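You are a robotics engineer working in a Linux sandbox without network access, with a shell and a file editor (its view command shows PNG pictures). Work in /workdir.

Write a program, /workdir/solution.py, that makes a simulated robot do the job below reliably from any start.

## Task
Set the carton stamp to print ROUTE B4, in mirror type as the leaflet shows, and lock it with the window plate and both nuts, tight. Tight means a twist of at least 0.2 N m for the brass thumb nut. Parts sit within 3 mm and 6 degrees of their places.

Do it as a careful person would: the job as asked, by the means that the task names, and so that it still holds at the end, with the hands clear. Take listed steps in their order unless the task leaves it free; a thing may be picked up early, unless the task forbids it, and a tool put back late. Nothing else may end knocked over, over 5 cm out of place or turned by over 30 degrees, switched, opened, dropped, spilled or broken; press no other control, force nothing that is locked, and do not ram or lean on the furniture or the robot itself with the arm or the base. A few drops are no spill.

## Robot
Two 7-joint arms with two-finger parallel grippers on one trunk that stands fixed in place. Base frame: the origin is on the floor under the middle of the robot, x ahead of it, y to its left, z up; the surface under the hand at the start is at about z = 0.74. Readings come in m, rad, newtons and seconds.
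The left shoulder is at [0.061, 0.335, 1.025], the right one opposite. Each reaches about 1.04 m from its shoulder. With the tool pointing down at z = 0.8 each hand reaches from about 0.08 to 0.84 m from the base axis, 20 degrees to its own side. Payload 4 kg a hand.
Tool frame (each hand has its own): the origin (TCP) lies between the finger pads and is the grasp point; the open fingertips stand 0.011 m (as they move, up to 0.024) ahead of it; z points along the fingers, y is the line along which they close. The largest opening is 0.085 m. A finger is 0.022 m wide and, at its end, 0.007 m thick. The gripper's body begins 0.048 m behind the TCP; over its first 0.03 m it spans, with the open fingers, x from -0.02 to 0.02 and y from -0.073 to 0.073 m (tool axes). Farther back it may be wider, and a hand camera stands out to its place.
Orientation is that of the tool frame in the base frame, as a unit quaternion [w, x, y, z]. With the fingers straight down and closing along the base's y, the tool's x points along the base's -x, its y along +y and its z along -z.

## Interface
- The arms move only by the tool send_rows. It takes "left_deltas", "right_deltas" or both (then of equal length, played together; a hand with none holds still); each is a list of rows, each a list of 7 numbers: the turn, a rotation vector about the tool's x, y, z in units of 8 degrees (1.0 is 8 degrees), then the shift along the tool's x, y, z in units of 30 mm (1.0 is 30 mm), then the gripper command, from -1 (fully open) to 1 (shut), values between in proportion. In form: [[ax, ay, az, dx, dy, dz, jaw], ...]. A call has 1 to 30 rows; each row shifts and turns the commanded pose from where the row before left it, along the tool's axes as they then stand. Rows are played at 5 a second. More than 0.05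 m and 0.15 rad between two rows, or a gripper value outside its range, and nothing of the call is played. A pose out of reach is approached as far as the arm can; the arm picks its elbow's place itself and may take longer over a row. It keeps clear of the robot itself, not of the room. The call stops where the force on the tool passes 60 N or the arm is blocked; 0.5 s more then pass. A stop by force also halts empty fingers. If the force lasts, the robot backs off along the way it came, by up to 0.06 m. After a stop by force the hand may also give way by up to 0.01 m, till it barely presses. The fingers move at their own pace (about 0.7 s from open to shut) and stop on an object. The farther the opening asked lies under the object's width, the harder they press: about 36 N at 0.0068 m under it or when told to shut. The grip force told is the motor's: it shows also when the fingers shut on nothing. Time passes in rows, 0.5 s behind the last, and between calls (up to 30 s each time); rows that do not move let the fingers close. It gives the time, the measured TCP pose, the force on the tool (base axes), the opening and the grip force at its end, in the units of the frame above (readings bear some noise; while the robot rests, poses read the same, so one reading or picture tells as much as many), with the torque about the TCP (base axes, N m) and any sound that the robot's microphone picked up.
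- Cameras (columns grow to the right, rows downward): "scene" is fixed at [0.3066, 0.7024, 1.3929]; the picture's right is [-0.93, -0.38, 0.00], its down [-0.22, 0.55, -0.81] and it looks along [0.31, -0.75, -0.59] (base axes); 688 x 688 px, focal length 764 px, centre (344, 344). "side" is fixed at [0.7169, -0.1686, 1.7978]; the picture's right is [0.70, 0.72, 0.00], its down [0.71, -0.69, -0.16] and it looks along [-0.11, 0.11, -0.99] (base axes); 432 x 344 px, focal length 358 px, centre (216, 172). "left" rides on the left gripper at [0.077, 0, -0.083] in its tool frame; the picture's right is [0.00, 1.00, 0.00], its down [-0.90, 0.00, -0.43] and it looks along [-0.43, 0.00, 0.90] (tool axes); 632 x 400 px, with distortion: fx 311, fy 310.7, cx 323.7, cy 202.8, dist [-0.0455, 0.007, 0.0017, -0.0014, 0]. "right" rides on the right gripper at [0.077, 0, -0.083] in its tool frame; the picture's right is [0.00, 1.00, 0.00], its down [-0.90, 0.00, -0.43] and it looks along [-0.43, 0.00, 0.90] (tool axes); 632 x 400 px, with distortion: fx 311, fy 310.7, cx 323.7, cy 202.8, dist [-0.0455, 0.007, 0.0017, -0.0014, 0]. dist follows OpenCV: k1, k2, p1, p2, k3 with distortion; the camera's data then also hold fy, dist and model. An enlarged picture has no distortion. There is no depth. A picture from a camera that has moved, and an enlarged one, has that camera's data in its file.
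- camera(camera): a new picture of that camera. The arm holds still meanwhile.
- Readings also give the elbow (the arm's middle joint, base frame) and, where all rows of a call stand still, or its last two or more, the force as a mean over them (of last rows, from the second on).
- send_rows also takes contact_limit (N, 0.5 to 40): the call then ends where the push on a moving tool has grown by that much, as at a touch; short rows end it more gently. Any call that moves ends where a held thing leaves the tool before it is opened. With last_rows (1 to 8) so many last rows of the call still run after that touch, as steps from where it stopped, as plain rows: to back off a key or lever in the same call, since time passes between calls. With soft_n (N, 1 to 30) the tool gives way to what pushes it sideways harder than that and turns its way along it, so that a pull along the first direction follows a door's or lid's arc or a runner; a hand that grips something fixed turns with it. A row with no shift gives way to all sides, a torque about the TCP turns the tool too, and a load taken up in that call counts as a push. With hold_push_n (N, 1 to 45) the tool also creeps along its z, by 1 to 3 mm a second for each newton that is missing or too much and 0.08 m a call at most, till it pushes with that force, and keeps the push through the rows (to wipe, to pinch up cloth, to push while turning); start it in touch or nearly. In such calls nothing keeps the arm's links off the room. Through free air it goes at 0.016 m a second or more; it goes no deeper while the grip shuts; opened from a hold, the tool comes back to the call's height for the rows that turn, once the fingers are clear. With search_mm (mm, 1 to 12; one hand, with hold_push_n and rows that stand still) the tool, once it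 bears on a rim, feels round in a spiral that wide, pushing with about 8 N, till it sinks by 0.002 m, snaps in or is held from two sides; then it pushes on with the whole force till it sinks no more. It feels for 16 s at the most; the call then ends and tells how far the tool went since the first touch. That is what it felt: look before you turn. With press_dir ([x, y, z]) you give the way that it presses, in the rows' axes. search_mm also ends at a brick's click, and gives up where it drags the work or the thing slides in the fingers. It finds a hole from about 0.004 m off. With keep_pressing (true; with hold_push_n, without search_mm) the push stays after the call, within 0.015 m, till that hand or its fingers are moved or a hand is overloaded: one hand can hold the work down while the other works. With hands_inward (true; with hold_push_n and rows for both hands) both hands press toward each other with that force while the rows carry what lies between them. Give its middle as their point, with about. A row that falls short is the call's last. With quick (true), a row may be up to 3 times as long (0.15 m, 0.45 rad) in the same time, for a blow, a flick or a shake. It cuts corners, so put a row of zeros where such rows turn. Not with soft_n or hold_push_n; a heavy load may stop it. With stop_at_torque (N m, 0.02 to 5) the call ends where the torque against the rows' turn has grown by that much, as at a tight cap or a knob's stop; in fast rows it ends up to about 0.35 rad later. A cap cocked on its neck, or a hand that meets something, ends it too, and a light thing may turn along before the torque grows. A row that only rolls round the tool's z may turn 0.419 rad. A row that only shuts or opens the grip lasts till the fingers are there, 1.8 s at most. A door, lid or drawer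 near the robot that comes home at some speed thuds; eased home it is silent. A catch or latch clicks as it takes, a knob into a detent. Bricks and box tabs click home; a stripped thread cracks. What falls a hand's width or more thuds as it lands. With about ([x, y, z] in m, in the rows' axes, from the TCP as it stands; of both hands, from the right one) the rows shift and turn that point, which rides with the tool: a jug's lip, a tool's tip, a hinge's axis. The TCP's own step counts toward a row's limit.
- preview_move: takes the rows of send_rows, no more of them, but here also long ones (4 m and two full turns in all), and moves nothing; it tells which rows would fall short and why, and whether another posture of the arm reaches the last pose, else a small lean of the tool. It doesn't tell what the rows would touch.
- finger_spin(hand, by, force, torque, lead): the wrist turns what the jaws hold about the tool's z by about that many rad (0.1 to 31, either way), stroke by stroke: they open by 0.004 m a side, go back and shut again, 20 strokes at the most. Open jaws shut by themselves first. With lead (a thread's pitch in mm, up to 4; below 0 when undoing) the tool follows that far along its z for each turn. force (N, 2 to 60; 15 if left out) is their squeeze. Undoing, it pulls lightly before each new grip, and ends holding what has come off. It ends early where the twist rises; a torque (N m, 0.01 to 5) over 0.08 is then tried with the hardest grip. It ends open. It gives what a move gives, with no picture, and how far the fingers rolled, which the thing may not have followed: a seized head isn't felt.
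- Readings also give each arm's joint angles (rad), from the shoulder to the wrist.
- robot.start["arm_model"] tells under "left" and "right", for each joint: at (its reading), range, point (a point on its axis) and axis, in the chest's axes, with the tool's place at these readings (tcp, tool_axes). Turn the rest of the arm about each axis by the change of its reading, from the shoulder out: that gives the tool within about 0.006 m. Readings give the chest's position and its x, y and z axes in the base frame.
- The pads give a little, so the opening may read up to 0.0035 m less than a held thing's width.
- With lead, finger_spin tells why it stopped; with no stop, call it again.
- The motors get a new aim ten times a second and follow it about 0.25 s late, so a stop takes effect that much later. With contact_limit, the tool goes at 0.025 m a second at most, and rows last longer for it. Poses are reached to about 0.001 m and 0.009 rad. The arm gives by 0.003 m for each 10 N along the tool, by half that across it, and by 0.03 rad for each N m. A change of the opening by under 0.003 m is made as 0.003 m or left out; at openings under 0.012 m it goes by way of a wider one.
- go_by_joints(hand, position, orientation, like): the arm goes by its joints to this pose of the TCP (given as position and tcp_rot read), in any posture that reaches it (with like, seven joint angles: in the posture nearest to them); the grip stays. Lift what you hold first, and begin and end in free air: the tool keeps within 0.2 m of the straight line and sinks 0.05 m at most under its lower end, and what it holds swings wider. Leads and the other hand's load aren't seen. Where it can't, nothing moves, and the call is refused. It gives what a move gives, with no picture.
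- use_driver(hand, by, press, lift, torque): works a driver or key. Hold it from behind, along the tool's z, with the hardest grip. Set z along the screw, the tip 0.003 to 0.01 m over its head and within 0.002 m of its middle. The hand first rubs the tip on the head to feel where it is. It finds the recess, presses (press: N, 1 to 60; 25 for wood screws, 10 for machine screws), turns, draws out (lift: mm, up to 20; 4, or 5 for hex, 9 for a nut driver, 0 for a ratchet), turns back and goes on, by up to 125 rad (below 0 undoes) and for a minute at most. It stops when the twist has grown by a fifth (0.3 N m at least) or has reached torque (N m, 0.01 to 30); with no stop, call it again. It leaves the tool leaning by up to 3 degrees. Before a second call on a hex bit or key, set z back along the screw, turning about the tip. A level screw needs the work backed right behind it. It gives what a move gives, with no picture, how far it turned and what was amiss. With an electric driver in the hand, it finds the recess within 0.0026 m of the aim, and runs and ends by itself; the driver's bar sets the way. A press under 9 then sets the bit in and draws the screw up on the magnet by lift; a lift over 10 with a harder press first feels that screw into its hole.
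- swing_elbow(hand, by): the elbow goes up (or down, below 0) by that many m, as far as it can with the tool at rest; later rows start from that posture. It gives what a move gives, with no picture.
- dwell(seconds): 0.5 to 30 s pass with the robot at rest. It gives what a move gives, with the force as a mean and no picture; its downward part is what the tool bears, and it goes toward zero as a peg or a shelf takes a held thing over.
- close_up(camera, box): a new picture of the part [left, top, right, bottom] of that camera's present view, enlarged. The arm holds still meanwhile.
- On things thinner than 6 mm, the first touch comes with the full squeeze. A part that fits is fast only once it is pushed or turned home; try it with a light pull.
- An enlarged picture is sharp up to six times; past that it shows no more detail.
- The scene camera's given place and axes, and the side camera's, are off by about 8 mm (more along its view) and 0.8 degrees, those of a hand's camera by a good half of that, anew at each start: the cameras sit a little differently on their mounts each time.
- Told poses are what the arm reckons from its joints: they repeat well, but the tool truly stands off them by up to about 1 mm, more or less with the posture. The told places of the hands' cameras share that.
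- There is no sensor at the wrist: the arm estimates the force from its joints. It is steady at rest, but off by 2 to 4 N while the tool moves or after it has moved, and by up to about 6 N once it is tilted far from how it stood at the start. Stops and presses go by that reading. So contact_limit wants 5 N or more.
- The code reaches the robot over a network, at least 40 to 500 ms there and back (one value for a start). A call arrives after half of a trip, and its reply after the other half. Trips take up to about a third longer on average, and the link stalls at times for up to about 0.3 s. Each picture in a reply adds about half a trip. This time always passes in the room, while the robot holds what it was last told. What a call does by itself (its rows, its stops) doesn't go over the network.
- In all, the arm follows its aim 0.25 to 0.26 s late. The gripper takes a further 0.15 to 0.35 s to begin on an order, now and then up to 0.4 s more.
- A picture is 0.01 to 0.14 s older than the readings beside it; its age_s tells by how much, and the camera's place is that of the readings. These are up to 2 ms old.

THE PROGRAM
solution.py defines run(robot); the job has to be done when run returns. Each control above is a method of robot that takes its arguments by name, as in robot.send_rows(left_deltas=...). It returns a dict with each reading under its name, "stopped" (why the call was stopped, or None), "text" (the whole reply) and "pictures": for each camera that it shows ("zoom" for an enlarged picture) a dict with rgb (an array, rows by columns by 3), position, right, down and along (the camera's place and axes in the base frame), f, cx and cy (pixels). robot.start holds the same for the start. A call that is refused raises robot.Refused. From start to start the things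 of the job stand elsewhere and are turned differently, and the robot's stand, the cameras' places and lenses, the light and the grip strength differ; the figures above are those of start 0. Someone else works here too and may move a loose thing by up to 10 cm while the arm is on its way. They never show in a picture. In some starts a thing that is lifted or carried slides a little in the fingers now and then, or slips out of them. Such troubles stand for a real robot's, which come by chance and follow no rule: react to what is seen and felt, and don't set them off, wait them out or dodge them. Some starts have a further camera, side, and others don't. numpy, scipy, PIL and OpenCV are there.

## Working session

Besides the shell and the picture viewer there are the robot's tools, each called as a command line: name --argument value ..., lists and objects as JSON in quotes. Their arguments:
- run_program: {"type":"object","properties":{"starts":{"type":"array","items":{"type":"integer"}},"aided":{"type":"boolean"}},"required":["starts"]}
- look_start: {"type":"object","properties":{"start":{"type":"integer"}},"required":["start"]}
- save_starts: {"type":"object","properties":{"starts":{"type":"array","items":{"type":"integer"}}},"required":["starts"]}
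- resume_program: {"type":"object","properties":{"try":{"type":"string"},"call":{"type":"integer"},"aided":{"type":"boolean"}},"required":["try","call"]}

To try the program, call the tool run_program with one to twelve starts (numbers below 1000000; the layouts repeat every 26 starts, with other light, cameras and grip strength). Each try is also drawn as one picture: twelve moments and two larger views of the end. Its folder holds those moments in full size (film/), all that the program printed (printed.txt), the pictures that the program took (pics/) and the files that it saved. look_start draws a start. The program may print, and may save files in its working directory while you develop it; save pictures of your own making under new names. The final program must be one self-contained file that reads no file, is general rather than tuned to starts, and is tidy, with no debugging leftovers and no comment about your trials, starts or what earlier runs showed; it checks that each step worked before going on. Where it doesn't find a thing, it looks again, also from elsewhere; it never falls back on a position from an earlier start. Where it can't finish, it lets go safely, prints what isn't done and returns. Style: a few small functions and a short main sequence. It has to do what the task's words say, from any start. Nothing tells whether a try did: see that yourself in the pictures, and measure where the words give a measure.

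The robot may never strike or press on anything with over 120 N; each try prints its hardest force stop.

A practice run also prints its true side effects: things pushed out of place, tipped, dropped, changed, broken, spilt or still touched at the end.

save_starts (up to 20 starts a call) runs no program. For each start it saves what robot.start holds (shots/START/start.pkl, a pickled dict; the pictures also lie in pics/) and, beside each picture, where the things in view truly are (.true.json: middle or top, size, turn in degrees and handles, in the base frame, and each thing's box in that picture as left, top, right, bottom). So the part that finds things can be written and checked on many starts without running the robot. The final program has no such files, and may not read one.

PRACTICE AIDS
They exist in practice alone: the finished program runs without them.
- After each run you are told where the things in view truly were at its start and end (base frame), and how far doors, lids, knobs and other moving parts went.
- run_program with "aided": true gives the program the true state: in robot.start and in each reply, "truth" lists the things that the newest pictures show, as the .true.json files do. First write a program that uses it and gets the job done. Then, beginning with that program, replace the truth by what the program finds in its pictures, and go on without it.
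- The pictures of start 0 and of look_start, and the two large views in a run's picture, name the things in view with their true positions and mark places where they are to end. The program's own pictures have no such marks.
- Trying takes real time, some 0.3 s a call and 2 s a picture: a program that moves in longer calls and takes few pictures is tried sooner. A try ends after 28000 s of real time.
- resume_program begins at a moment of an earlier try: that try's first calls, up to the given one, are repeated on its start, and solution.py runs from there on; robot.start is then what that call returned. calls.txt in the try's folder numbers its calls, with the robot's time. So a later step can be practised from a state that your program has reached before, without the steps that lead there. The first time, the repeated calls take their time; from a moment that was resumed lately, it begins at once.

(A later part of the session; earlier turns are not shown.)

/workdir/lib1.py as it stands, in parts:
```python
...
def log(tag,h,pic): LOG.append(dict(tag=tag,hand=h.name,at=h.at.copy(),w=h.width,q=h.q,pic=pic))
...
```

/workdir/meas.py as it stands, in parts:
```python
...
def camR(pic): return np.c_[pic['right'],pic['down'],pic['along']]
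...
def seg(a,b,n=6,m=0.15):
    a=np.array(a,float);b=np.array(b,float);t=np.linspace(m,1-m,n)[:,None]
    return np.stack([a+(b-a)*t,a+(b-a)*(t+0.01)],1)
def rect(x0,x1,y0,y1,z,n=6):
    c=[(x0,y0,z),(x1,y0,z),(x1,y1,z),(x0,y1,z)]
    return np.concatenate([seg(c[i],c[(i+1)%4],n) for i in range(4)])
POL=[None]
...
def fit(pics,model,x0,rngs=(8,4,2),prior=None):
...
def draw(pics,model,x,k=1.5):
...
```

run_program --starts '[0,5,12,13]' --aided true

```text
start 0: the program ran to its end; ended at 107 s after 65 calls; force stops 0; side effects: none; picture: runs/008_start0/film.png
truly, at the start (base frame, m): letter r block middle [0.757, 0.256, 0.758], turned 67.0 degrees; letter o block middle [0.566, -0.081, 0.758], turned -172.0 degrees; letter u block middle [0.575, -0.205, 0.758], turned -36.0 degrees; letter t block middle [0.505, 0.314, 0.758], turned 169.0 degrees; letter e block middle [0.798, -0.314, 0.758], turned 180.0 degrees; letter b block middle [0.571, 0.135, 0.758], turned 108.0 degrees; figure four block middle [0.546, -0.016, 0.758], turned -115.0 degrees; window plate middle [0.795, -0.03, 0.757], turned -90.0 degrees; brass thumb nut middle [0.496, 0.164, 0.746], turned -94.0 degrees; brass thumb nut middle [0.499, -0.194, 0.746], turned 141.0 degrees; figure seven block middle [0.635, -0.29, 0.758], turned -95.0 degrees; carton stamp middle [0.665, -0.03, 0.795], turned -90.0 degrees; figure two block middle [0.675, 0.17, 0.758], turned -96.0 degrees
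truly, at the end (base frame, m): letter r block middle [0.757, 0.256, 0.758], turned 67.0 degrees; letter o block middle [0.566, -0.081, 0.758], turned -172.0 degrees; letter u block middle [0.575, -0.205, 0.758], turned -36.0 degrees; letter t block middle [0.505, 0.314, 0.758], turned 169.0 degrees; letter e block middle [0.798, -0.314, 0.758], turned 180.0 degrees; letter b block middle [0.571, 0.135, 0.758], turned 108.0 degrees; figure four block middle [0.546, -0.016, 0.758], turned -115.0 degrees; window plate middle [0.795, -0.03, 0.757], turned -90.0 degrees; brass thumb nut middle [0.496, 0.164, 0.746], turned -94.0 degrees; brass thumb nut middle [0.499, -0.194, 0.746], turned 141.0 degrees; black thumb nut middle [0.575, 0.482, 0.746], turned 90.0 degrees; black thumb nut middle [0.575, 0.54, 0.746], turned 90.0 degrees; black thumb nut middle [0.633, 0.482, 0.746], turned 90.0 degrees; figure seven block middle [0.635, -0.29, 0.758], turned -95.0 degrees; black thumb nut middle [0.633, 0.54, 0.746], turned 90.0 degrees; arch beam middle [0.697, 0.453, 0.748], turned -90.0 degrees
0.665 0.08  0.88 ] True None err [0.  0.4 0.1] q [ 0.419  0.972  0.086  0.833 -0.075  1.339 -0.354] pred [ 1.35 -0.52] 0.674 t 54.6 F [-1.0, -0.1, -0.1]
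left move [0.35 0.4  1.  ] True None err [-0.8 -0.6  0.8] q [-0.374  0.037 -0.136  1.979  0.003  1.126  1.808] pred [1.19 1.4 ] 0.412 t 58.4 F [-2.3, -0.7, 0.0]
right move [ 0.615 -0.08   0.95 ] True None err [-0.4  0.7 -0.8] q [ 0.168  0.883 -0.663  0.948  0.503  1.45   0.873] pred [1.4 1. ] 0.653 t 69.7 F [-1.9, -0.6, 1.0]
right move [ 0.645 -0.05   0.89 ] True None err [-0.8 -0.2 -0.8] q [ 0.18   1.077 -0.853  0.831  0.733  1.464  2.023] pred [1.36 2.22] 0.671 t 72.4 F [-0.1, 0.0, 0.7]
right move [ 0.635 -0.05   1.   ] True None err [-1.  -0.6 -0.8] q [ 0.215  0.887 -0.859  0.873  0.785  1.525  1.962] pred [1.41 2.14] 0.665 t 74.1 F [-0.7, 0.3, -0.2]
right move [ 0.665 -0.04   0.88 ] True None err [-0.5  0.4 -0.5] q [ 0.272  1.1   -0.634  0.689  0.559  1.464  0.906] pred [1.42 1.01] 0.691 t 77.3 F [-2.3, 0.6, -0.1]
right move [ 0.655 -0.03   0.94 ] True None err [ 0.1 -0.2 -0.7] q [ 0.503  1.157 -0.494  0.321  0.674  1.81   0.962] pred [1.79 1.  ] 0.725 t 79.0 F [-1.5, -0.1, -2.1]
right move [ 0.655 -0.05   0.89 ] True None err [ 0.  -0.2 -0.3] q [ 0.297  1.021 -0.44   0.768  0.374  1.414 -0.609] pred [ 1.4  -0.56] 0.681 t 83.1 F [0.4, -1.2, 1.2]
right move [ 0.665 -0.03   0.97 ] True None err [-0.2  0.  -1.3] q [ 0.354  0.759 -0.4    1.098  0.539  1.08  -0.808] pred [ 1.07 -0.79] 0.627 t 84.7 F [-0.2, -1.1, -0.3]
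right move [ 0.665 -0.05   0.88 ] True None err [-0.2 -0.1  0.1] q [ 0.382  1.019 -0.155  0.74   0.136  1.386 -2.063] pred [ 1.4  -2.12] 0.686 t 88.8 F [-1.1, -0.5, 1.2]
right move [ 0.775 -0.06   0.89 ] True None err [-0.1  0.3 -0.5] q [ 0.305  0.986 -0.333  0.916  0.583  0.927 -0.709] pred [ 0.92 -0.7 ] 0.659 t 93.0 F [-1.7, -0.3, 0.9]
right move [ 0.775 -0.13   0.87 ] True None err [-0.3  0.6  0.1] q [ 0.323  1.269 -0.445  0.283  0.677  1.548  1.155] pred [1.54 1.17] 0.727 t 97.5 F [-1.4, -0.7, 0.9]
right move [ 0.665 -0.14   0.88 ] True None err [-0.4 -0.4  1.1] q [ 0.065  0.993 -0.634  0.942  0.532  1.34   0.993] pred [1.29 1.11] 0.654 t 99.4 F [-0.4, 0.9, 0.0]
right move [ 0.665 -0.14   0.88 ] True None err [0.3 0.2 0.8] q [ 0.178  0.939 -0.318  0.944  0.267  1.292 -0.445] pred [ 1.29 -0.46] 0.655 t 103.1 F [0.4, 0.4, -0.6]
right move [ 0.35 -0.4   1.  ] True None err [ 0.2 -0.4  0.2] q [-1.299  0.134 -1.157  1.96   0.14   1.127  1.656] pred [1.18 1.39] 0.412 t 106.9 F [-0.1, 1.9, -0.2]

start 5: the program ran to its end; ended at 109 s after 65 calls; force stops 0; side effects: none; picture: runs/008_start5/film.png
truly, at the start (base frame, m): letter r block middle [0.535, 0.132, 0.758], turned 94.0 degrees; letter o block middle [0.47, 0.052, 0.758], turned 37.0 degrees; letter u block middle [0.542, -0.005, 0.758], turned 76.0 degrees; letter t block middle [0.606, 0.259, 0.758], turned 70.0 degrees; letter e block middle [0.594, -0.074, 0.758], turned -18.0 degrees; letter b block middle [0.533, 0.042, 0.758], turned -104.0 degrees; figure four block middle [0.609, -0.187, 0.758], turned 111.0 degrees; window plate middle [0.795, 0.02, 0.757], turned -90.0 degrees; brass thumb nut middle [0.616, 0.204, 0.746], turned -136.0 degrees; brass thumb nut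 middle [0.522, -0.161, 0.746], turned 142.0 degrees; carton stamp middle [0.665, 0.02, 0.795], turned -90.0 degrees; figure seven block middle [0.635, -0.24, 0.758], turned -95.0 degrees; figure two block middle [0.675, 0.22, 0.758], turned -96.0 degrees
truly, at the end (base frame, m): letter r block middle [0.535, 0.132, 0.758], turned 94.0 degrees; letter o block middle [0.47, 0.052, 0.758], turned 37.0 degrees; letter u block middle [0.542, -0.005, 0.758], turned 76.0 degrees; letter t block middle [0.606, 0.259, 0.758], turned 70.0 degrees; letter e block middle [0.594, -0.074, 0.758], turned -18.0 degrees; letter b block middle [0.533, 0.042, 0.758], turned -104.0 degrees; figure four block middle [0.609, -0.187, 0.758], turned 111.0 degrees; window plate middle [0.795, 0.02, 0.757], turned -90.0 degrees; brass thumb nut middle [0.616, 0.204, 0.746], turned -136.0 degrees; brass thumb nut middle [0.522, -0.161, 0.746], turned 142.0 degrees; black thumb nut middle [0.575, 0.532, 0.746], turned 90.0 degrees; black thumb nut middle [0.575, 0.59, 0.746], turned 90.0 degrees; black thumb nut middle [0.633, 0.532, 0.746], turned 90.0 degrees; figure seven block middle [0.635, -0.24, 0.758], turned -95.0 degrees; black thumb nut middle [0.633, 0.59, 0.746], turned 90.0 degrees; arch beam middle [0.697, 0.503, 0.748], turned -90.0 degrees
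, -0.1, 0.4]
left move [0.665 0.13  0.88 ] True None err [-0.4 -0.7  0.2] q [ 0.311  0.922 -0.014  0.937  0.007  1.281 -0.319] pred [ 1.3  -0.46] 0.658 t 53.9 F [-0.2, 0.9, -0.6]
left move [0.35 0.4  1.  ] True None err [-0.7  0.4 -0.2] q [-0.51   0.045 -0.278  1.974  0.014  1.126  1.798] pred [1.19 1.4 ] 0.413 t 57.8 F [0.7, -0.3, 0.0]
right move [ 0.615 -0.03   0.95 ] True None err [-0.8  0.3 -1.9] q [ 0.405  0.876 -0.246  0.836  0.188  1.449  0.984] pred [1.46 0.96] 0.673 t 68.9 F [-1.4, 1.8, -0.6]
right move [0.645 0.    0.89 ] True None err [-0.7  0.  -1.7] q [ 0.389  1.07  -0.449  0.663  0.393  1.468  2.131] pred [1.45 2.18] 0.694 t 71.7 F [1.1, 3.6, -0.7]
right move [0.635 0.    1.   ] True None err [-0.9 -0.  -1.6] q [ 0.456  0.878 -0.407  0.716  0.459  1.506  2.075] pred [1.49 2.1 ] 0.688 t 73.3 F [-0.4, 3.7, -1.0]
right move [0.665 0.01  0.88 ] True None err [-0.2  0.1 -0.2] q [ 0.459  1.14  -0.246  0.49   0.225  1.524  0.995] pred [1.53 0.99] 0.713 t 76.8 F [0.2, 1.4, 0.0]
right move [0.655 0.02  0.94 ] True None err [-0.1  0.2 -1.3] q [ 0.614  1.152 -0.129  0.283  0.347  1.735  0.969] pred [1.74 0.95] 0.727 t 78.6 F [-0.6, 2.7, -2.1]
right move [0.655 0.    0.89 ] True None err [-0.1  0.3 -0.4] q [ 0.494  1.063 -0.04   0.607  0.035  1.471 -0.515] pred [ 1.48 -0.59] 0.702 t 83.3 F [0.1, 2.5, -1.0]
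right move [0.665 0.02  0.97 ] True None err [ 0.2 -0.3 -0.9] q [ 0.632  0.796  0.056  0.963  0.171  1.098 -0.653] pred [ 1.15 -0.81] 0.653 t 85.7 F [0.2, 2.4, -0.6]
right move [0.665 0.    0.88 ] True None err [-0.6 -0.1 -0.7] q [ 0.559  1.105  0.255  0.553 -0.229  1.501 -1.995] pred [ 1.5  -2.14] 0.709 t 90.8 F [0.1, 1.8, -0.4]
right move [ 0.775 -0.01   0.89 ] True None err [-0.5 -0.4 -0.4] q [ 0.534  1.023  0.105  0.785  0.138  0.951 -0.555] pred [ 1.   -0.73] 0.681 t 95.0 F [0.9, 2.0, -1.3]
right move [ 0.775 -0.08   0.87 ] True None err [-0.3 -0.3 -0.8] q [ 0.428  1.23  -0.051  0.339  0.302  1.436  1.14 ] pred [1.45 1.1 ] 0.724 t 99.4 F [0.9, 4.7, -0.5]
right move [ 0.665 -0.09   0.88 ] True None err [-0.4  0.1  0.8] q [ 0.311  0.969 -0.183  0.852  0.159  1.328  1.119] pred [1.34 1.06] 0.67 t 101.3 F [1.3, 1.8, -0.4]
right move [ 0.665 -0.09   0.88 ] True None err [-0.1 -0.1  0.5] q [ 0.421  0.963  0.127  0.85  -0.11   1.335 -0.326] pred [ 1.35 -0.51] 0.672 t 104.9 F [0.1, 2.6, 1.3]
right move [ 0.35 -0.4   1.  ] True None err [-0.2 -0.7  0. ] q [-0.328  0.037 -0.087  1.981  0.003  1.124  1.812] pred [1.18 1.4 ] 0.412 t 108.8 F [-0.2, 3.3, -0.3]

start 12: the program ran to its end; ended at 106 s after 65 calls; force stops 0; side effects: none; picture: runs/008_start12/film.png
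truly, at the start (base frame, m): letter r block middle [0.624, 0.229, 0.758], turned 130.0 degrees; letter o block middle [0.72, -0.186, 0.758], turned -69.0 degrees; letter u block middle [0.539, 0.015, 0.758], turned -152.0 degrees; letter t block middle [0.927, 0.295, 0.758], turned -133.0 degrees; letter e block middle [0.558, 0.084, 0.758], turned -17.0 degrees; letter b block middle [0.636, 0.334, 0.758], turned 17.0 degrees; figure four block middle [0.59, -0.163, 0.758], turned 144.0 degrees; window plate middle [0.795, 0.02, 0.757], turned -90.0 degrees; brass thumb nut middle [0.487, 0.148, 0.746], turned 116.0 degrees; brass thumb nut middle [0.56, -0.077, 0.746], turned 18.0 degrees; figure seven block middle [0.635, -0.24, 0.758], turned -95.0 degrees; carton stamp middle [0.665, 0.02, 0.795], turned -90.0 degrees; figure two block middle [0.675, 0.22, 0.758], turned -96.0 degrees
truly, at the end (base frame, m): letter r block middle [0.624, 0.229, 0.758], turned 130.0 degrees; letter o block middle [0.72, -0.186, 0.758], turned -69.0 degrees; letter u block middle [0.539, 0.015, 0.758], turned -152.0 degrees; letter t block middle [0.927, 0.295, 0.758], turned -133.0 degrees; letter e block middle [0.558, 0.084, 0.758], turned -17.0 degrees; letter b block middle [0.636, 0.334, 0.758], turned 17.0 degrees; figure four block middle [0.59, -0.163, 0.758], turned 144.0 degrees; window plate middle [0.795, 0.02, 0.757], turned -90.0 degrees; brass thumb nut middle [0.487, 0.148, 0.746], turned 116.0 degrees; brass thumb nut middle [0.56, -0.077, 0.746], turned 18.0 degrees; black thumb nut middle [0.575, 0.532, 0.746], turned 90.0 degrees; black thumb nut middle [0.575, 0.59, 0.746], turned 90.0 degrees; black thumb nut middle [0.633, 0.532, 0.746], turned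 90.0 degrees; figure seven block middle [0.635, -0.24, 0.758], turned -95.0 degrees; black thumb nut middle [0.633, 0.59, 0.746], turned 90.0 degrees; arch beam middle [0.697, 0.503, 0.748], turned -90.0 degrees
F [-2.1, -0.3, -0.3]
left move [0.665 0.13  0.88 ] True None err [-0.5  0.4  0.1] q [ 0.314  0.922 -0.007  0.939  0.005  1.281 -0.319] pred [ 1.3  -0.47] 0.658 t 53.9 F [0.2, 0.0, -0.3]
left move [0.35 0.4  1.  ] True None err [-0.1 -0.3  0.2] q [-0.503  0.042 -0.274  1.976  0.014  1.122  1.789] pred [1.18 1.39] 0.412 t 57.7 F [0.2, 0.2, -0.9]
right move [ 0.615 -0.03   0.95 ] True None err [ 0.6  0.6 -1. ] q [ 0.368  0.901 -0.363  0.808  0.284  1.478  0.939] pred [1.47 0.95] 0.676 t 68.8 F [-0.2, -1.3, 0.5]
right move [0.645 0.    0.89 ] True None err [ 0.5 -0.3 -0.2] q [ 0.361  1.08  -0.55   0.665  0.48   1.475  2.1  ] pred [1.44 2.18] 0.694 t 71.7 F [-0.4, 0.3, 0.3]
right move [0.635 0.    1.   ] True None err [ 1.1 -0.3  0.2] q [ 0.424  0.892 -0.508  0.705  0.538  1.524  2.042] pred [1.49 2.1 ] 0.689 t 73.4 F [0.1, 0.4, 1.3]
right move [0.665 0.01  0.88 ] True None err [ 0.1  0.  -0.9] q [ 0.44   1.152 -0.342  0.478  0.311  1.538  0.972] pred [1.53 0.99] 0.714 t 76.8 F [-0.5, 0.9, 0.8]
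right move [0.655 0.02  0.94 ] True None err [ 0.6 -0.2 -0.4] q [ 0.6    1.155 -0.223  0.283  0.431  1.738  0.96 ] pred [1.74 0.96] 0.728 t 78.6 F [-0.5, 1.0, 0.2]
right move [0.655 0.    0.89 ] True None err [ 0.2 -0.3 -0.2] q [ 0.454  1.077 -0.192  0.59   0.169  1.489 -0.565] pred [ 1.5  -0.59] 0.704 t 82.3 F [0.5, 0.9, 1.0]
right move [0.665 0.02  0.97 ] True None err [-0.2 -0.9  0.4] q [ 0.564  0.798 -0.103  0.965  0.304  1.108 -0.723] pred [ 1.14 -0.81] 0.652 t 84.0 F [0.5, 0.8, -0.1]
right move [0.665 0.    0.88 ] True None err [ 0.3  0.2 -0.6] q [ 0.527  1.098  0.115  0.559 -0.101  1.485 -2.035] pred [ 1.5  -2.15] 0.708 t 88.0 F [-0.1, 0.0, 0.4]
right move [ 0.775 -0.01   0.89 ] True None err [-0.4  0.2  0. ] q [ 0.494  1.026 -0.019  0.775  0.269  0.969 -0.614] pred [ 1.01 -0.73] 0.682 t 92.1 F [-0.9, 0.4, -0.9]
right move [ 0.775 -0.08   0.87 ] True None err [-0.1  0.1 -0.7] q [ 0.414  1.255 -0.162  0.288  0.405  1.477  1.133] pred [1.48 1.11] 0.727 t 96.7 F [-0.2, 0.3, -0.5]
right move [ 0.665 -0.09   0.88 ] True None err [ 0.  -0.4  0.1] q [ 0.255  0.99  -0.349  0.845  0.3    1.344  1.049] pred [1.34 1.06] 0.671 t 98.6 F [0.1, 0.7, 1.4]
right move [ 0.665 -0.09   0.88 ] True None err [ 0.5 -0.9  0.2] q [ 0.361  0.963 -0.031  0.852  0.023  1.325 -0.384] pred [ 1.34 -0.5 ] 0.671 t 102.2 F [0.1, 0.0, 0.0]
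right move [ 0.35 -0.4   1.  ] True None err [0.5 0.3 0.5] q [-0.515  0.045 -0.29   1.974  0.017  1.124  1.789] pred [1.19 1.39] 0.413 t 106.0 F [0.9, 1.5, 1.0]

start 13: the program ran to its end; ended at 102 s after 65 calls; force stops 0; side effects: none; picture: runs/008_start13/film.png
truly, at the start (base frame, m): letter r block middle [0.705, 0.344, 0.758], turned -3.0 degrees; letter o block middle [0.449, -0.136, 0.758], turned 20.0 degrees; letter u block middle [0.774, -0.252, 0.758], turned -50.0 degrees; letter t block middle [0.506, 0.17, 0.758], turned 46.0 degrees; letter e block middle [0.665, -0.178, 0.758], turned -141.0 degrees; letter b block middle [0.739, 0.155, 0.758], turned -17.0 degrees; figure four block middle [0.73, -0.158, 0.758], turned -58.0 degrees; window plate middle [0.795, 0.02, 0.757], turned -90.0 degrees; brass thumb nut middle [0.62, 0.282, 0.746], turned 123.0 degrees; brass thumb nut middle [0.539, -0.054, 0.746], turned -44.0 degrees; figure seven block middle [0.635, -0.24, 0.758], turned -95.0 degrees; carton stamp middle [0.665, 0.02, 0.795], turned -90.0 degrees; figure two block middle [0.675, 0.22, 0.758], turned -96.0 degrees
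truly, at the end (base frame, m): letter r block middle [0.705, 0.344, 0.758], turned -3.0 degrees; letter o block middle [0.449, -0.136, 0.758], turned 20.0 degrees; letter u block middle [0.774, -0.252, 0.758], turned -50.0 degrees; letter t block middle [0.506, 0.17, 0.758], turned 46.0 degrees; letter e block middle [0.665, -0.178, 0.758], turned -141.0 degrees; letter b block middle [0.739, 0.155, 0.758], turned -17.0 degrees; figure four block middle [0.73, -0.158, 0.758], turned -58.0 degrees; window plate middle [0.795, 0.02, 0.757], turned -90.0 degrees; brass thumb nut middle [0.62, 0.282, 0.746], turned 123.0 degrees; brass thumb nut middle [0.539, -0.054, 0.746], turned -44.0 degrees; black thumb nut middle [0.575, 0.532, 0.746], turned 90.0 degrees; black thumb nut middle [0.575, 0.59, 0.746], turned 90.0 degrees; black thumb nut middle [0.633, 0.532, 0.746], turned 90.0 degrees; figure seven block middle [0.635, -0.24, 0.758], turned -95.0 degrees; black thumb nut middle [0.633, 0.59, 0.746], turned 90.0 degrees; arch beam middle [0.697, 0.503, 0.748], turned -90.0 degrees
7 t 46.4 F [0.5, -0.8, -0.5]
left move [0.665 0.13  0.88 ] True None err [-0.4 -0.6  0.5] q [ 0.269  0.929 -0.119  0.934  0.096  1.283 -0.37 ] pred [ 1.3  -0.47] 0.658 t 50.0 F [1.3, -1.2, 1.6]
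left move [0.35 0.4  1.  ] True None err [-0.4 -0.5 -0.7] q [-1.025  0.075 -0.822  1.969  0.058  1.117  1.754] pred [1.18 1.4 ] 0.411 t 53.7 F [2.5, -2.7, -0.7]
right move [ 0.615 -0.03   0.95 ] True None err [-2.2  2.1 -2.2] q [ 0.283  0.934 -0.63   0.826  0.494  1.499  0.838] pred [1.45 0.95] 0.672 t 64.8 F [-1.7, 1.7, -0.5]
right move [0.645 0.    0.89 ] True None err [-1.3  0.9 -1.6] q [ 0.311  1.129 -0.803  0.665  0.71   1.524  2.023] pred [1.44 2.18] 0.693 t 67.5 F [-0.4, 2.8, -1.8]
right move [0.635 0.    1.   ] True None err [-0.6  0.1 -0.6] q [ 0.37   0.941 -0.756  0.691  0.75   1.587  1.976] pred [1.5 2.1] 0.69 t 69.0 F [-0.4, -0.1, -0.5]
right move [0.665 0.01  0.88 ] True None err [-0.4  1.  -1.8] q [ 0.393  1.183 -0.62   0.478  0.565  1.56   0.909] pred [1.53 0.99] 0.713 t 72.6 F [0.9, 0.9, 0.1]
right move [0.655 0.02  0.94 ] True None err [ 0.1  0.3 -0.8] q [ 0.569  1.169 -0.494  0.283  0.677  1.756  0.916] pred [1.74 0.95] 0.727 t 74.2 F [0.0, 2.8, -0.7]
right move [0.655 0.    0.89 ] True None err [-0.9  0.4 -1.6] q [ 0.396  1.105 -0.454  0.585  0.407  1.51  -0.646] pred [ 1.49 -0.6 ] 0.703 t 78.1 F [0.5, 1.6, -2.2]
right move [0.665 0.02  0.97 ] True None err [-0.1  0.1 -0.6] q [ 0.443  0.836 -0.405  0.946  0.559  1.171 -0.843] pred [ 1.15 -0.81] 0.655 t 79.7 F [0.1, 0.7, 1.6]
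right move [0.665 0.    0.88 ] True None err [ 0.1  0.1 -0.2] q [ 0.459  1.115 -0.164  0.536  0.147  1.499 -2.117] pred [ 1.51 -2.15] 0.709 t 83.8 F [1.7, 0.9, 0.6]
right move [ 0.775 -0.01   0.89 ] True None err [-0.3  0.8 -0.5] q [ 0.403  1.047 -0.298  0.773  0.559  1.004 -0.73 ] pred [ 1.   -0.73] 0.681 t 88.1 F [1.0, 0.1, 1.0]
right move [ 0.775 -0.08   0.87 ] True None err [0.1 0.6 0. ] q [ 0.386  1.262 -0.405  0.298  0.641  1.484  1.096] pred [1.47 1.11] 0.726 t 92.4 F [0.7, 2.2, 0.4]
right move [ 0.665 -0.09   0.88 ] True None err [0.  0.1 0.5] q [ 0.175  1.028 -0.595  0.84   0.51   1.381  0.956] pred [1.34 1.06] 0.67 t 94.2 F [1.2, 3.0, -0.7]
right move [ 0.665 -0.09   0.88 ] True None err [0.1 0.3 0.3] q [ 0.272  0.984 -0.298  0.845  0.258  1.34  -0.499] pred [ 1.34 -0.51] 0.671 t 97.8 F [1.3, -0.2, -1.2]
right move [ 0.35 -0.4   1.  ] True None err [ 0.8 -0.7 -0.1] q [-1.356  0.161 -1.237  1.958  0.168  1.131  1.628] pred [1.18 1.4 ] 0.412 t 101.5 F [1.3, 2.4, -1.4]
```

```bash
cd /workdir; cat > t2.py <<'E'
from meas import *
import sys,io,contextlib
np.set_printoptions(suppress=True,precision=2,linewidth=170)
POL[0]=[0,0,1]
E={}
for s in (0,5,12,13):
  L=pickle.load(open(f'runs/008_start{s}/log.pkl','rb')); S0=L[-1]['S']
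  for hand in ('left','right'):
    pics=[l['pic'] for l in L if l['tag']=='stamp' and l['hand']==hand]
    def model(x,i):
        px,py,pitch=x[6:9]
        S=np.concatenate([rect(-px/2,px/2,k*pitch-py/2,k*pitch+py/2,0) for k in range(-3,4)])
        S=S@Rot.from_rotvec([0,0,x[12]]).as_matrix().T@Rot.from_rotvec(x[16+6*i:19+6*i]).as_matrix().T+S0+x[9:12]+x[13+6*i:16+6*i]
        return S,x[:6]
    x=np.array([0]*6+[0.032,0.02,0.022,0,0,0,0]+[0]*6*len(pics),float)
    w=np.tile([0.0003]*3+[0.001]*3,len(pics))
    with contextlib.redirect_stdout(io.StringIO()):
        x=fit(pics,model,x,(30,20,10),prior=lambda x:np.r_[x[13:]/w*100,x[:3]/0.005,x[3:6]/0.01,(x[6:9]-[0.032,0.02,0.022])/1e-6])
        x=fit(pics,model,x,(5,3),prior=lambda x:np.r_[x[13:]/w*0.5,x[:3]/0.01,x[3:6]/0.02])
    print(s,hand,'e',x[:6]*1000,'dims',x[6:9]*1000,'pos',x[9:13]*1000,'\n   off rms',np.sqrt((x[13:].reshape(-1,6)**2).mean(0))*1000)
    E[s,hand]=x[:6]
pickle.dump(E,open('E.pkl','wb'))
draw(pics[:6],model,x,1.3)
E
python3 t2.py
```

```text
0 left e [ 3.35  0.28  7.31 -6.89 -1.83  8.6 ] dims [30.6  18.7  20.98] pos [ 0.85 -1.17  3.43 -2.46] 
   off rms [0.28 0.24 0.2  0.26 0.37 0.35]
0 right e [-0.27 -2.59  2.24 -0.2  -3.35  1.35] dims [30.82 18.96 20.96] pos [0.18 0.94 4.67 5.42] 
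   off rms [0.08 0.08 0.14 2.44 0.42 0.43]
5 left e [-0.82 -1.85 -1.6  -4.91 -7.44 -6.09] dims [30.7  18.81 20.98] pos [ 0.22 -0.72  3.34  3.29] 
   off rms [0.14 0.12 0.2  0.46 0.48 0.17]
5 right e [-2.7  -2.7  10.14  5.04 -3.19 -6.69] dims [30.8  18.93 20.96] pos [-0.54  0.1   2.69 -0.22] 
   off rms [0.15 0.1  0.12 0.3  3.04 0.76]
12 left e [-6.43 -2.19 -0.92 -2.14  7.96 -3.76] dims [30.77 18.88 20.93] pos [-0.83 -0.22  4.14  5.63] 
   off rms [0.11 0.09 0.19 0.43 0.79 0.21]
12 right e [-1.46  1.25 -8.78 -5.69 -6.22  0.9 ] dims [30.73 18.75 21.  ] pos [-0.21  0.31  4.27  0.49] 
   off rms [0.11 0.14 0.16 0.43 8.44 0.73]
13 left e [ 0.3   0.13 -3.06 -7.42  3.58 -2.16] dims [30.81 18.91 20.95] pos [-0.59 -1.49  4.27 -7.54] 
   off rms [0.12 0.14 0.13 0.62 0.4  0.32]
13 right e [ 4.19 -4.82  3.78  2.2  -6.06  1.99] dims [30.61 18.68 20.98] pos [ 0.21  0.13  3.12 -4.84] 
   off rms [0.18 0.19 0.19 0.27 7.28 0.63]
```

View /workdir/m.png

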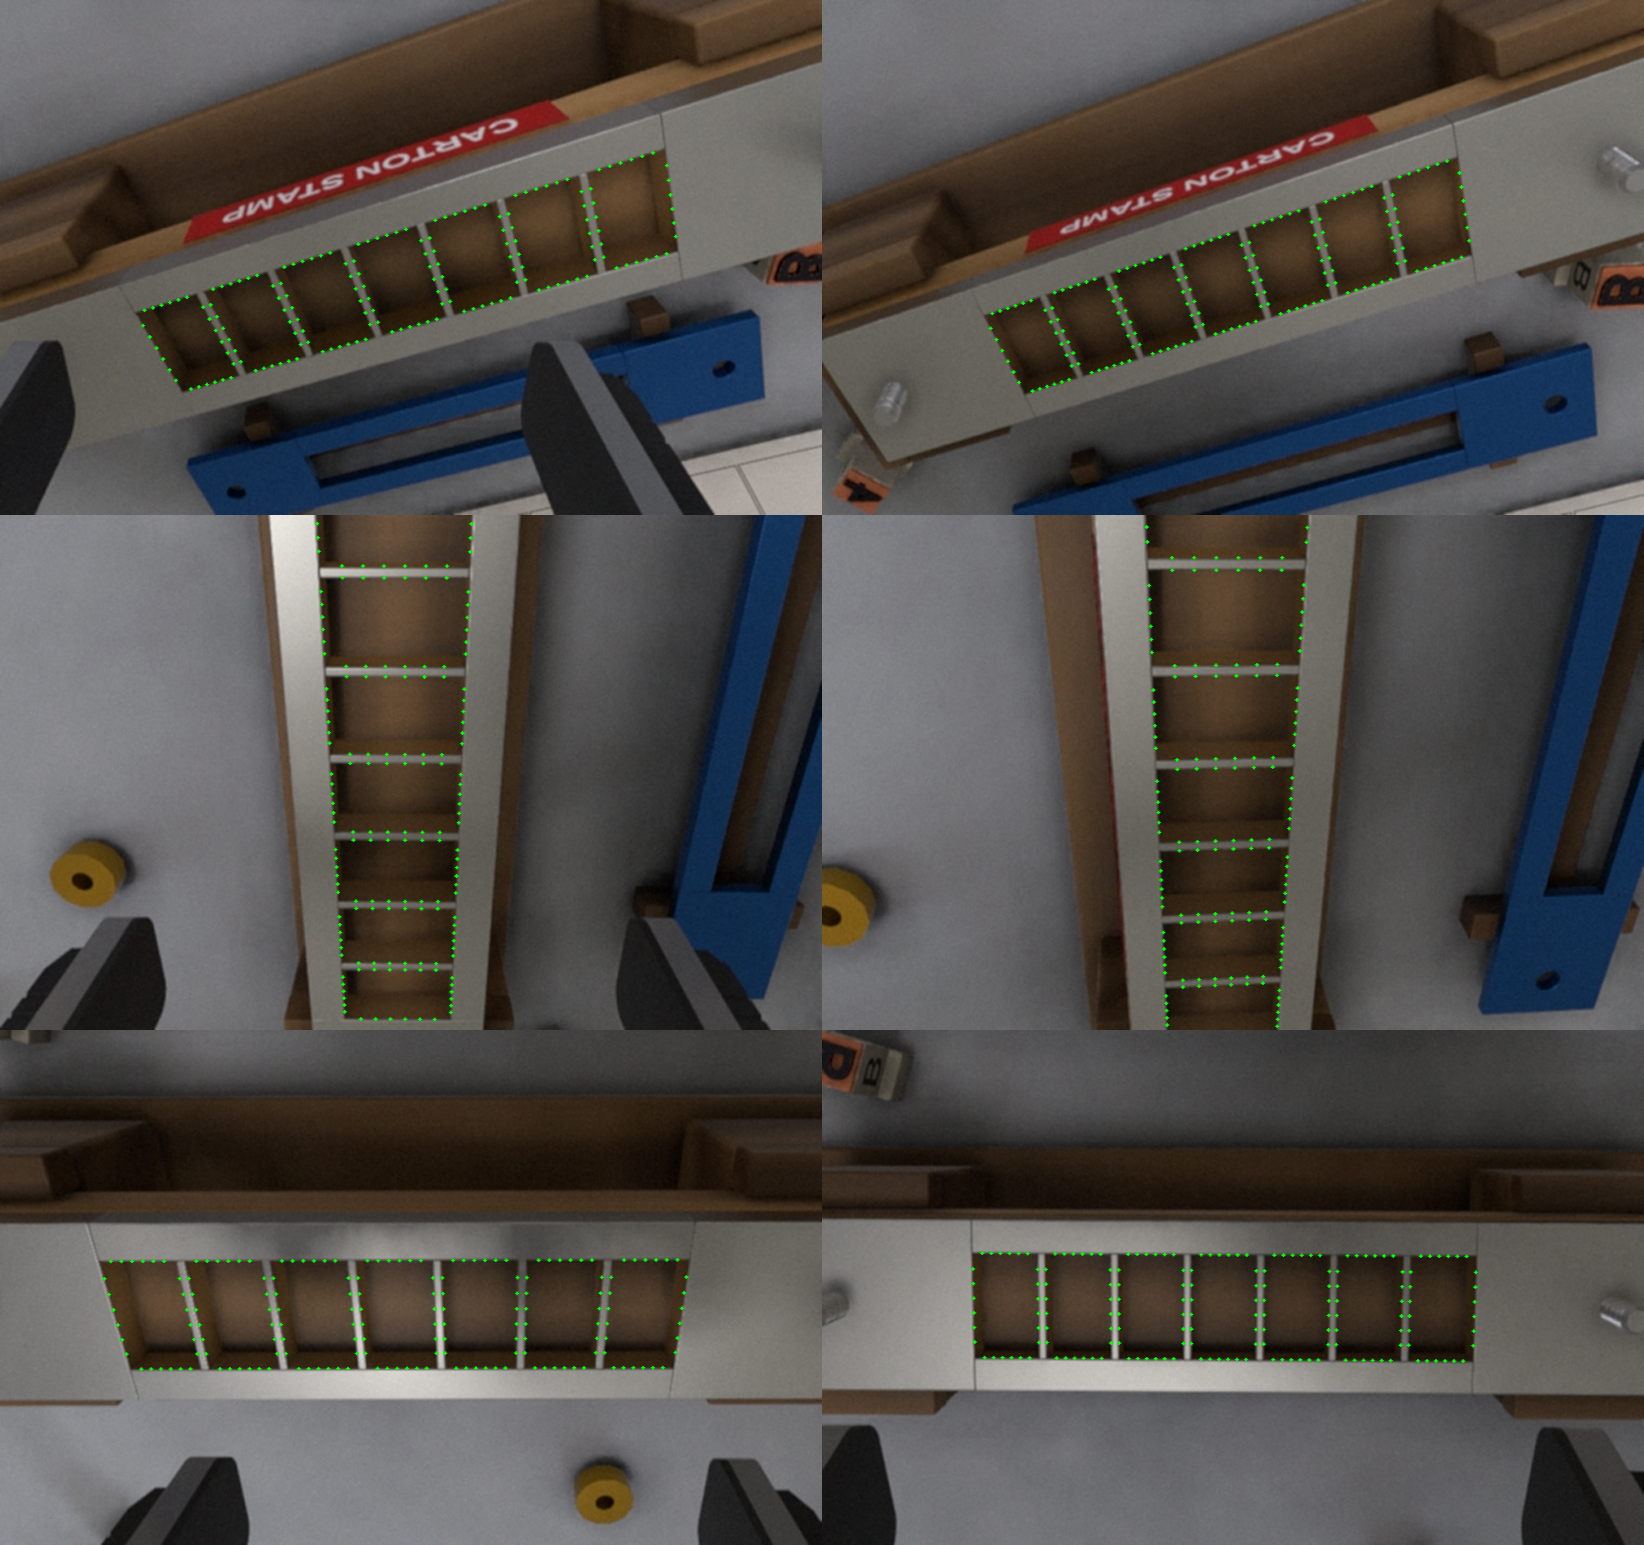

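```bash
cd /workdir; cat > t3.py <<'E'
from meas import *
import sys,io,contextlib
np.set_printoptions(suppress=True,precision=2,linewidth=170)
E=pickle.load(open('E.pkl','rb'))
MOUNT=np.array([[0, -0.9026, -0.4305], [1, 0, 0], [0, -0.4305, 0.9026]])
pics=[];meta=[]
keys=list(E)
mm=[]
for ki,(s,hand) in enumerate(keys):
  L=pickle.load(open(f'runs/008_start{s}/log.pkl','rb'))
  A=[l for l in L if l.get('hand')==hand]
  M=[(l['at'][:3,:3].T@(l['pic']['position']-l['at'][:3,3]),Rot.from_matrix(MOUNT.T@l['at'][:3,:3].T@camR(l['pic'])).as_rotvec()) for l in A]
  print(s,hand,np.mean([m[0] for m in M],0)*1000,np.mean([m[1] for m in M],0)*1000,np.std([m[0] for m in M],0)*1000,[l['w'] for l in A[:3]],A[0]['pic']['f'],A[0]['pic']['cx'],A[0]['pic']['cy'])
  for l in A:
    if l['tag']=='finger':
        p=dict(l['pic']); p['position']=np.mean([m[0] for m in M],0); R=MOUNT@Rot.from_rotvec(np.mean([m[1] for m in M],0)).as_matrix(); p['right'],p['down'],p['along']=R.T
        pics.append(p);meta.append((ki,l['w']))
def tip(w): return 0.011+np.sqrt(0.0575**2-(0.037-(0.0854-w)/2)**2)-0.044
def fingers(g,w):
    t=tip(w)+g[0]+g[1]*(w-0.05);S=[]
    for s in (1,-1):
        def sg(a,b,n): 
            a,b=np.array(a)*(1,s,1),np.array(b)*(1,s,1)
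            return seg(a,b,n,0.02) if s>0 else seg(b,a,n,0.02)
        h=w/2+g[2]+g[7]*(w-0.05)
        S+=[sg((0.011,h+g[3],t-0.036),(0.011,h+g[3],t-0.007),10), sg((0.011,h+g[4],t-0.014),(0.011,h+g[4],t-0.036),8),
            sg((-0.011+g[6],h,t-0.007),(-0.011+g[6],h,t-0.036),10), sg((0.005,h,t),(-0.005,h,t),6), sg((0.011,h+0.0065,t-g[5]),(0.011,h+0.002,t-g[5]),3)]
    return np.concatenate(S)
g0=np.array([0,0,0,0.00125,0.0075,0.0375,0,0])
def model(x,i): return fingers(x[:8],meta[i][1]),x[8+6*meta[i][0]:14+6*meta[i][0]]
x0=np.r_[g0,np.concatenate([E[k] for k in keys])]
if __name__=='__main__':
  sel=[0,1,2,3,16,23]
  draw([pics[i] for i in sel],lambda x,i:model(x,sel[i]),x0,1.4)
  pickle.dump((pics,meta),open('fing.pkl','wb'))
E
python3 t3.py
```

```text
0 left [ 77.19  -0.03 -82.74] [ 0.13 -0.62 -0.56] [0.45 0.59 0.45] [0.0852, 0.0504, 0.0204] 506.2 316.0 64.6
0 right [ 76.87  -0.01 -83.  ] [1.22 0.87 0.34] [0.37 0.38 0.42] [0.0852, 0.0504, 0.0204] 506.2 316.0 64.6
5 left [ 77.26  -0.07 -82.73] [0.4  0.59 1.03] [0.59 0.91 0.42] [0.0851, 0.0504, 0.0203] 506.2 316.0 64.6
5 right [ 77.07   0.07 -82.73] [-0.54 -0.85 -0.85] [0.26 0.29 0.45] [0.0851, 0.0504, 0.0203] 506.2 316.0 64.6
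12 left [ 77.01   0.41 -83.01] [-0.4   0.66 -0.98] [0.64 0.57 0.56] [0.0851, 0.0503, 0.0204] 506.2 316.0 64.6
12 right [ 76.92   0.14 -82.78] [ 0.85  0.11 -1.08] [0.24 0.23 0.27] [0.0851, 0.0503, 0.0204] 506.2 316.0 64.6
13 left [ 77.16   0.08 -82.78] [0.47 0.46 0.63] [0.4  0.51 0.41] [0.0851, 0.0504, 0.0203] 506.2 316.0 64.6
13 right [ 76.97   0.16 -82.84] [ 0.08 -1.48  0.12] [0.29 0.34 0.41] [0.0851, 0.0504, 0.0203] 506.2 316.0 64.6
```

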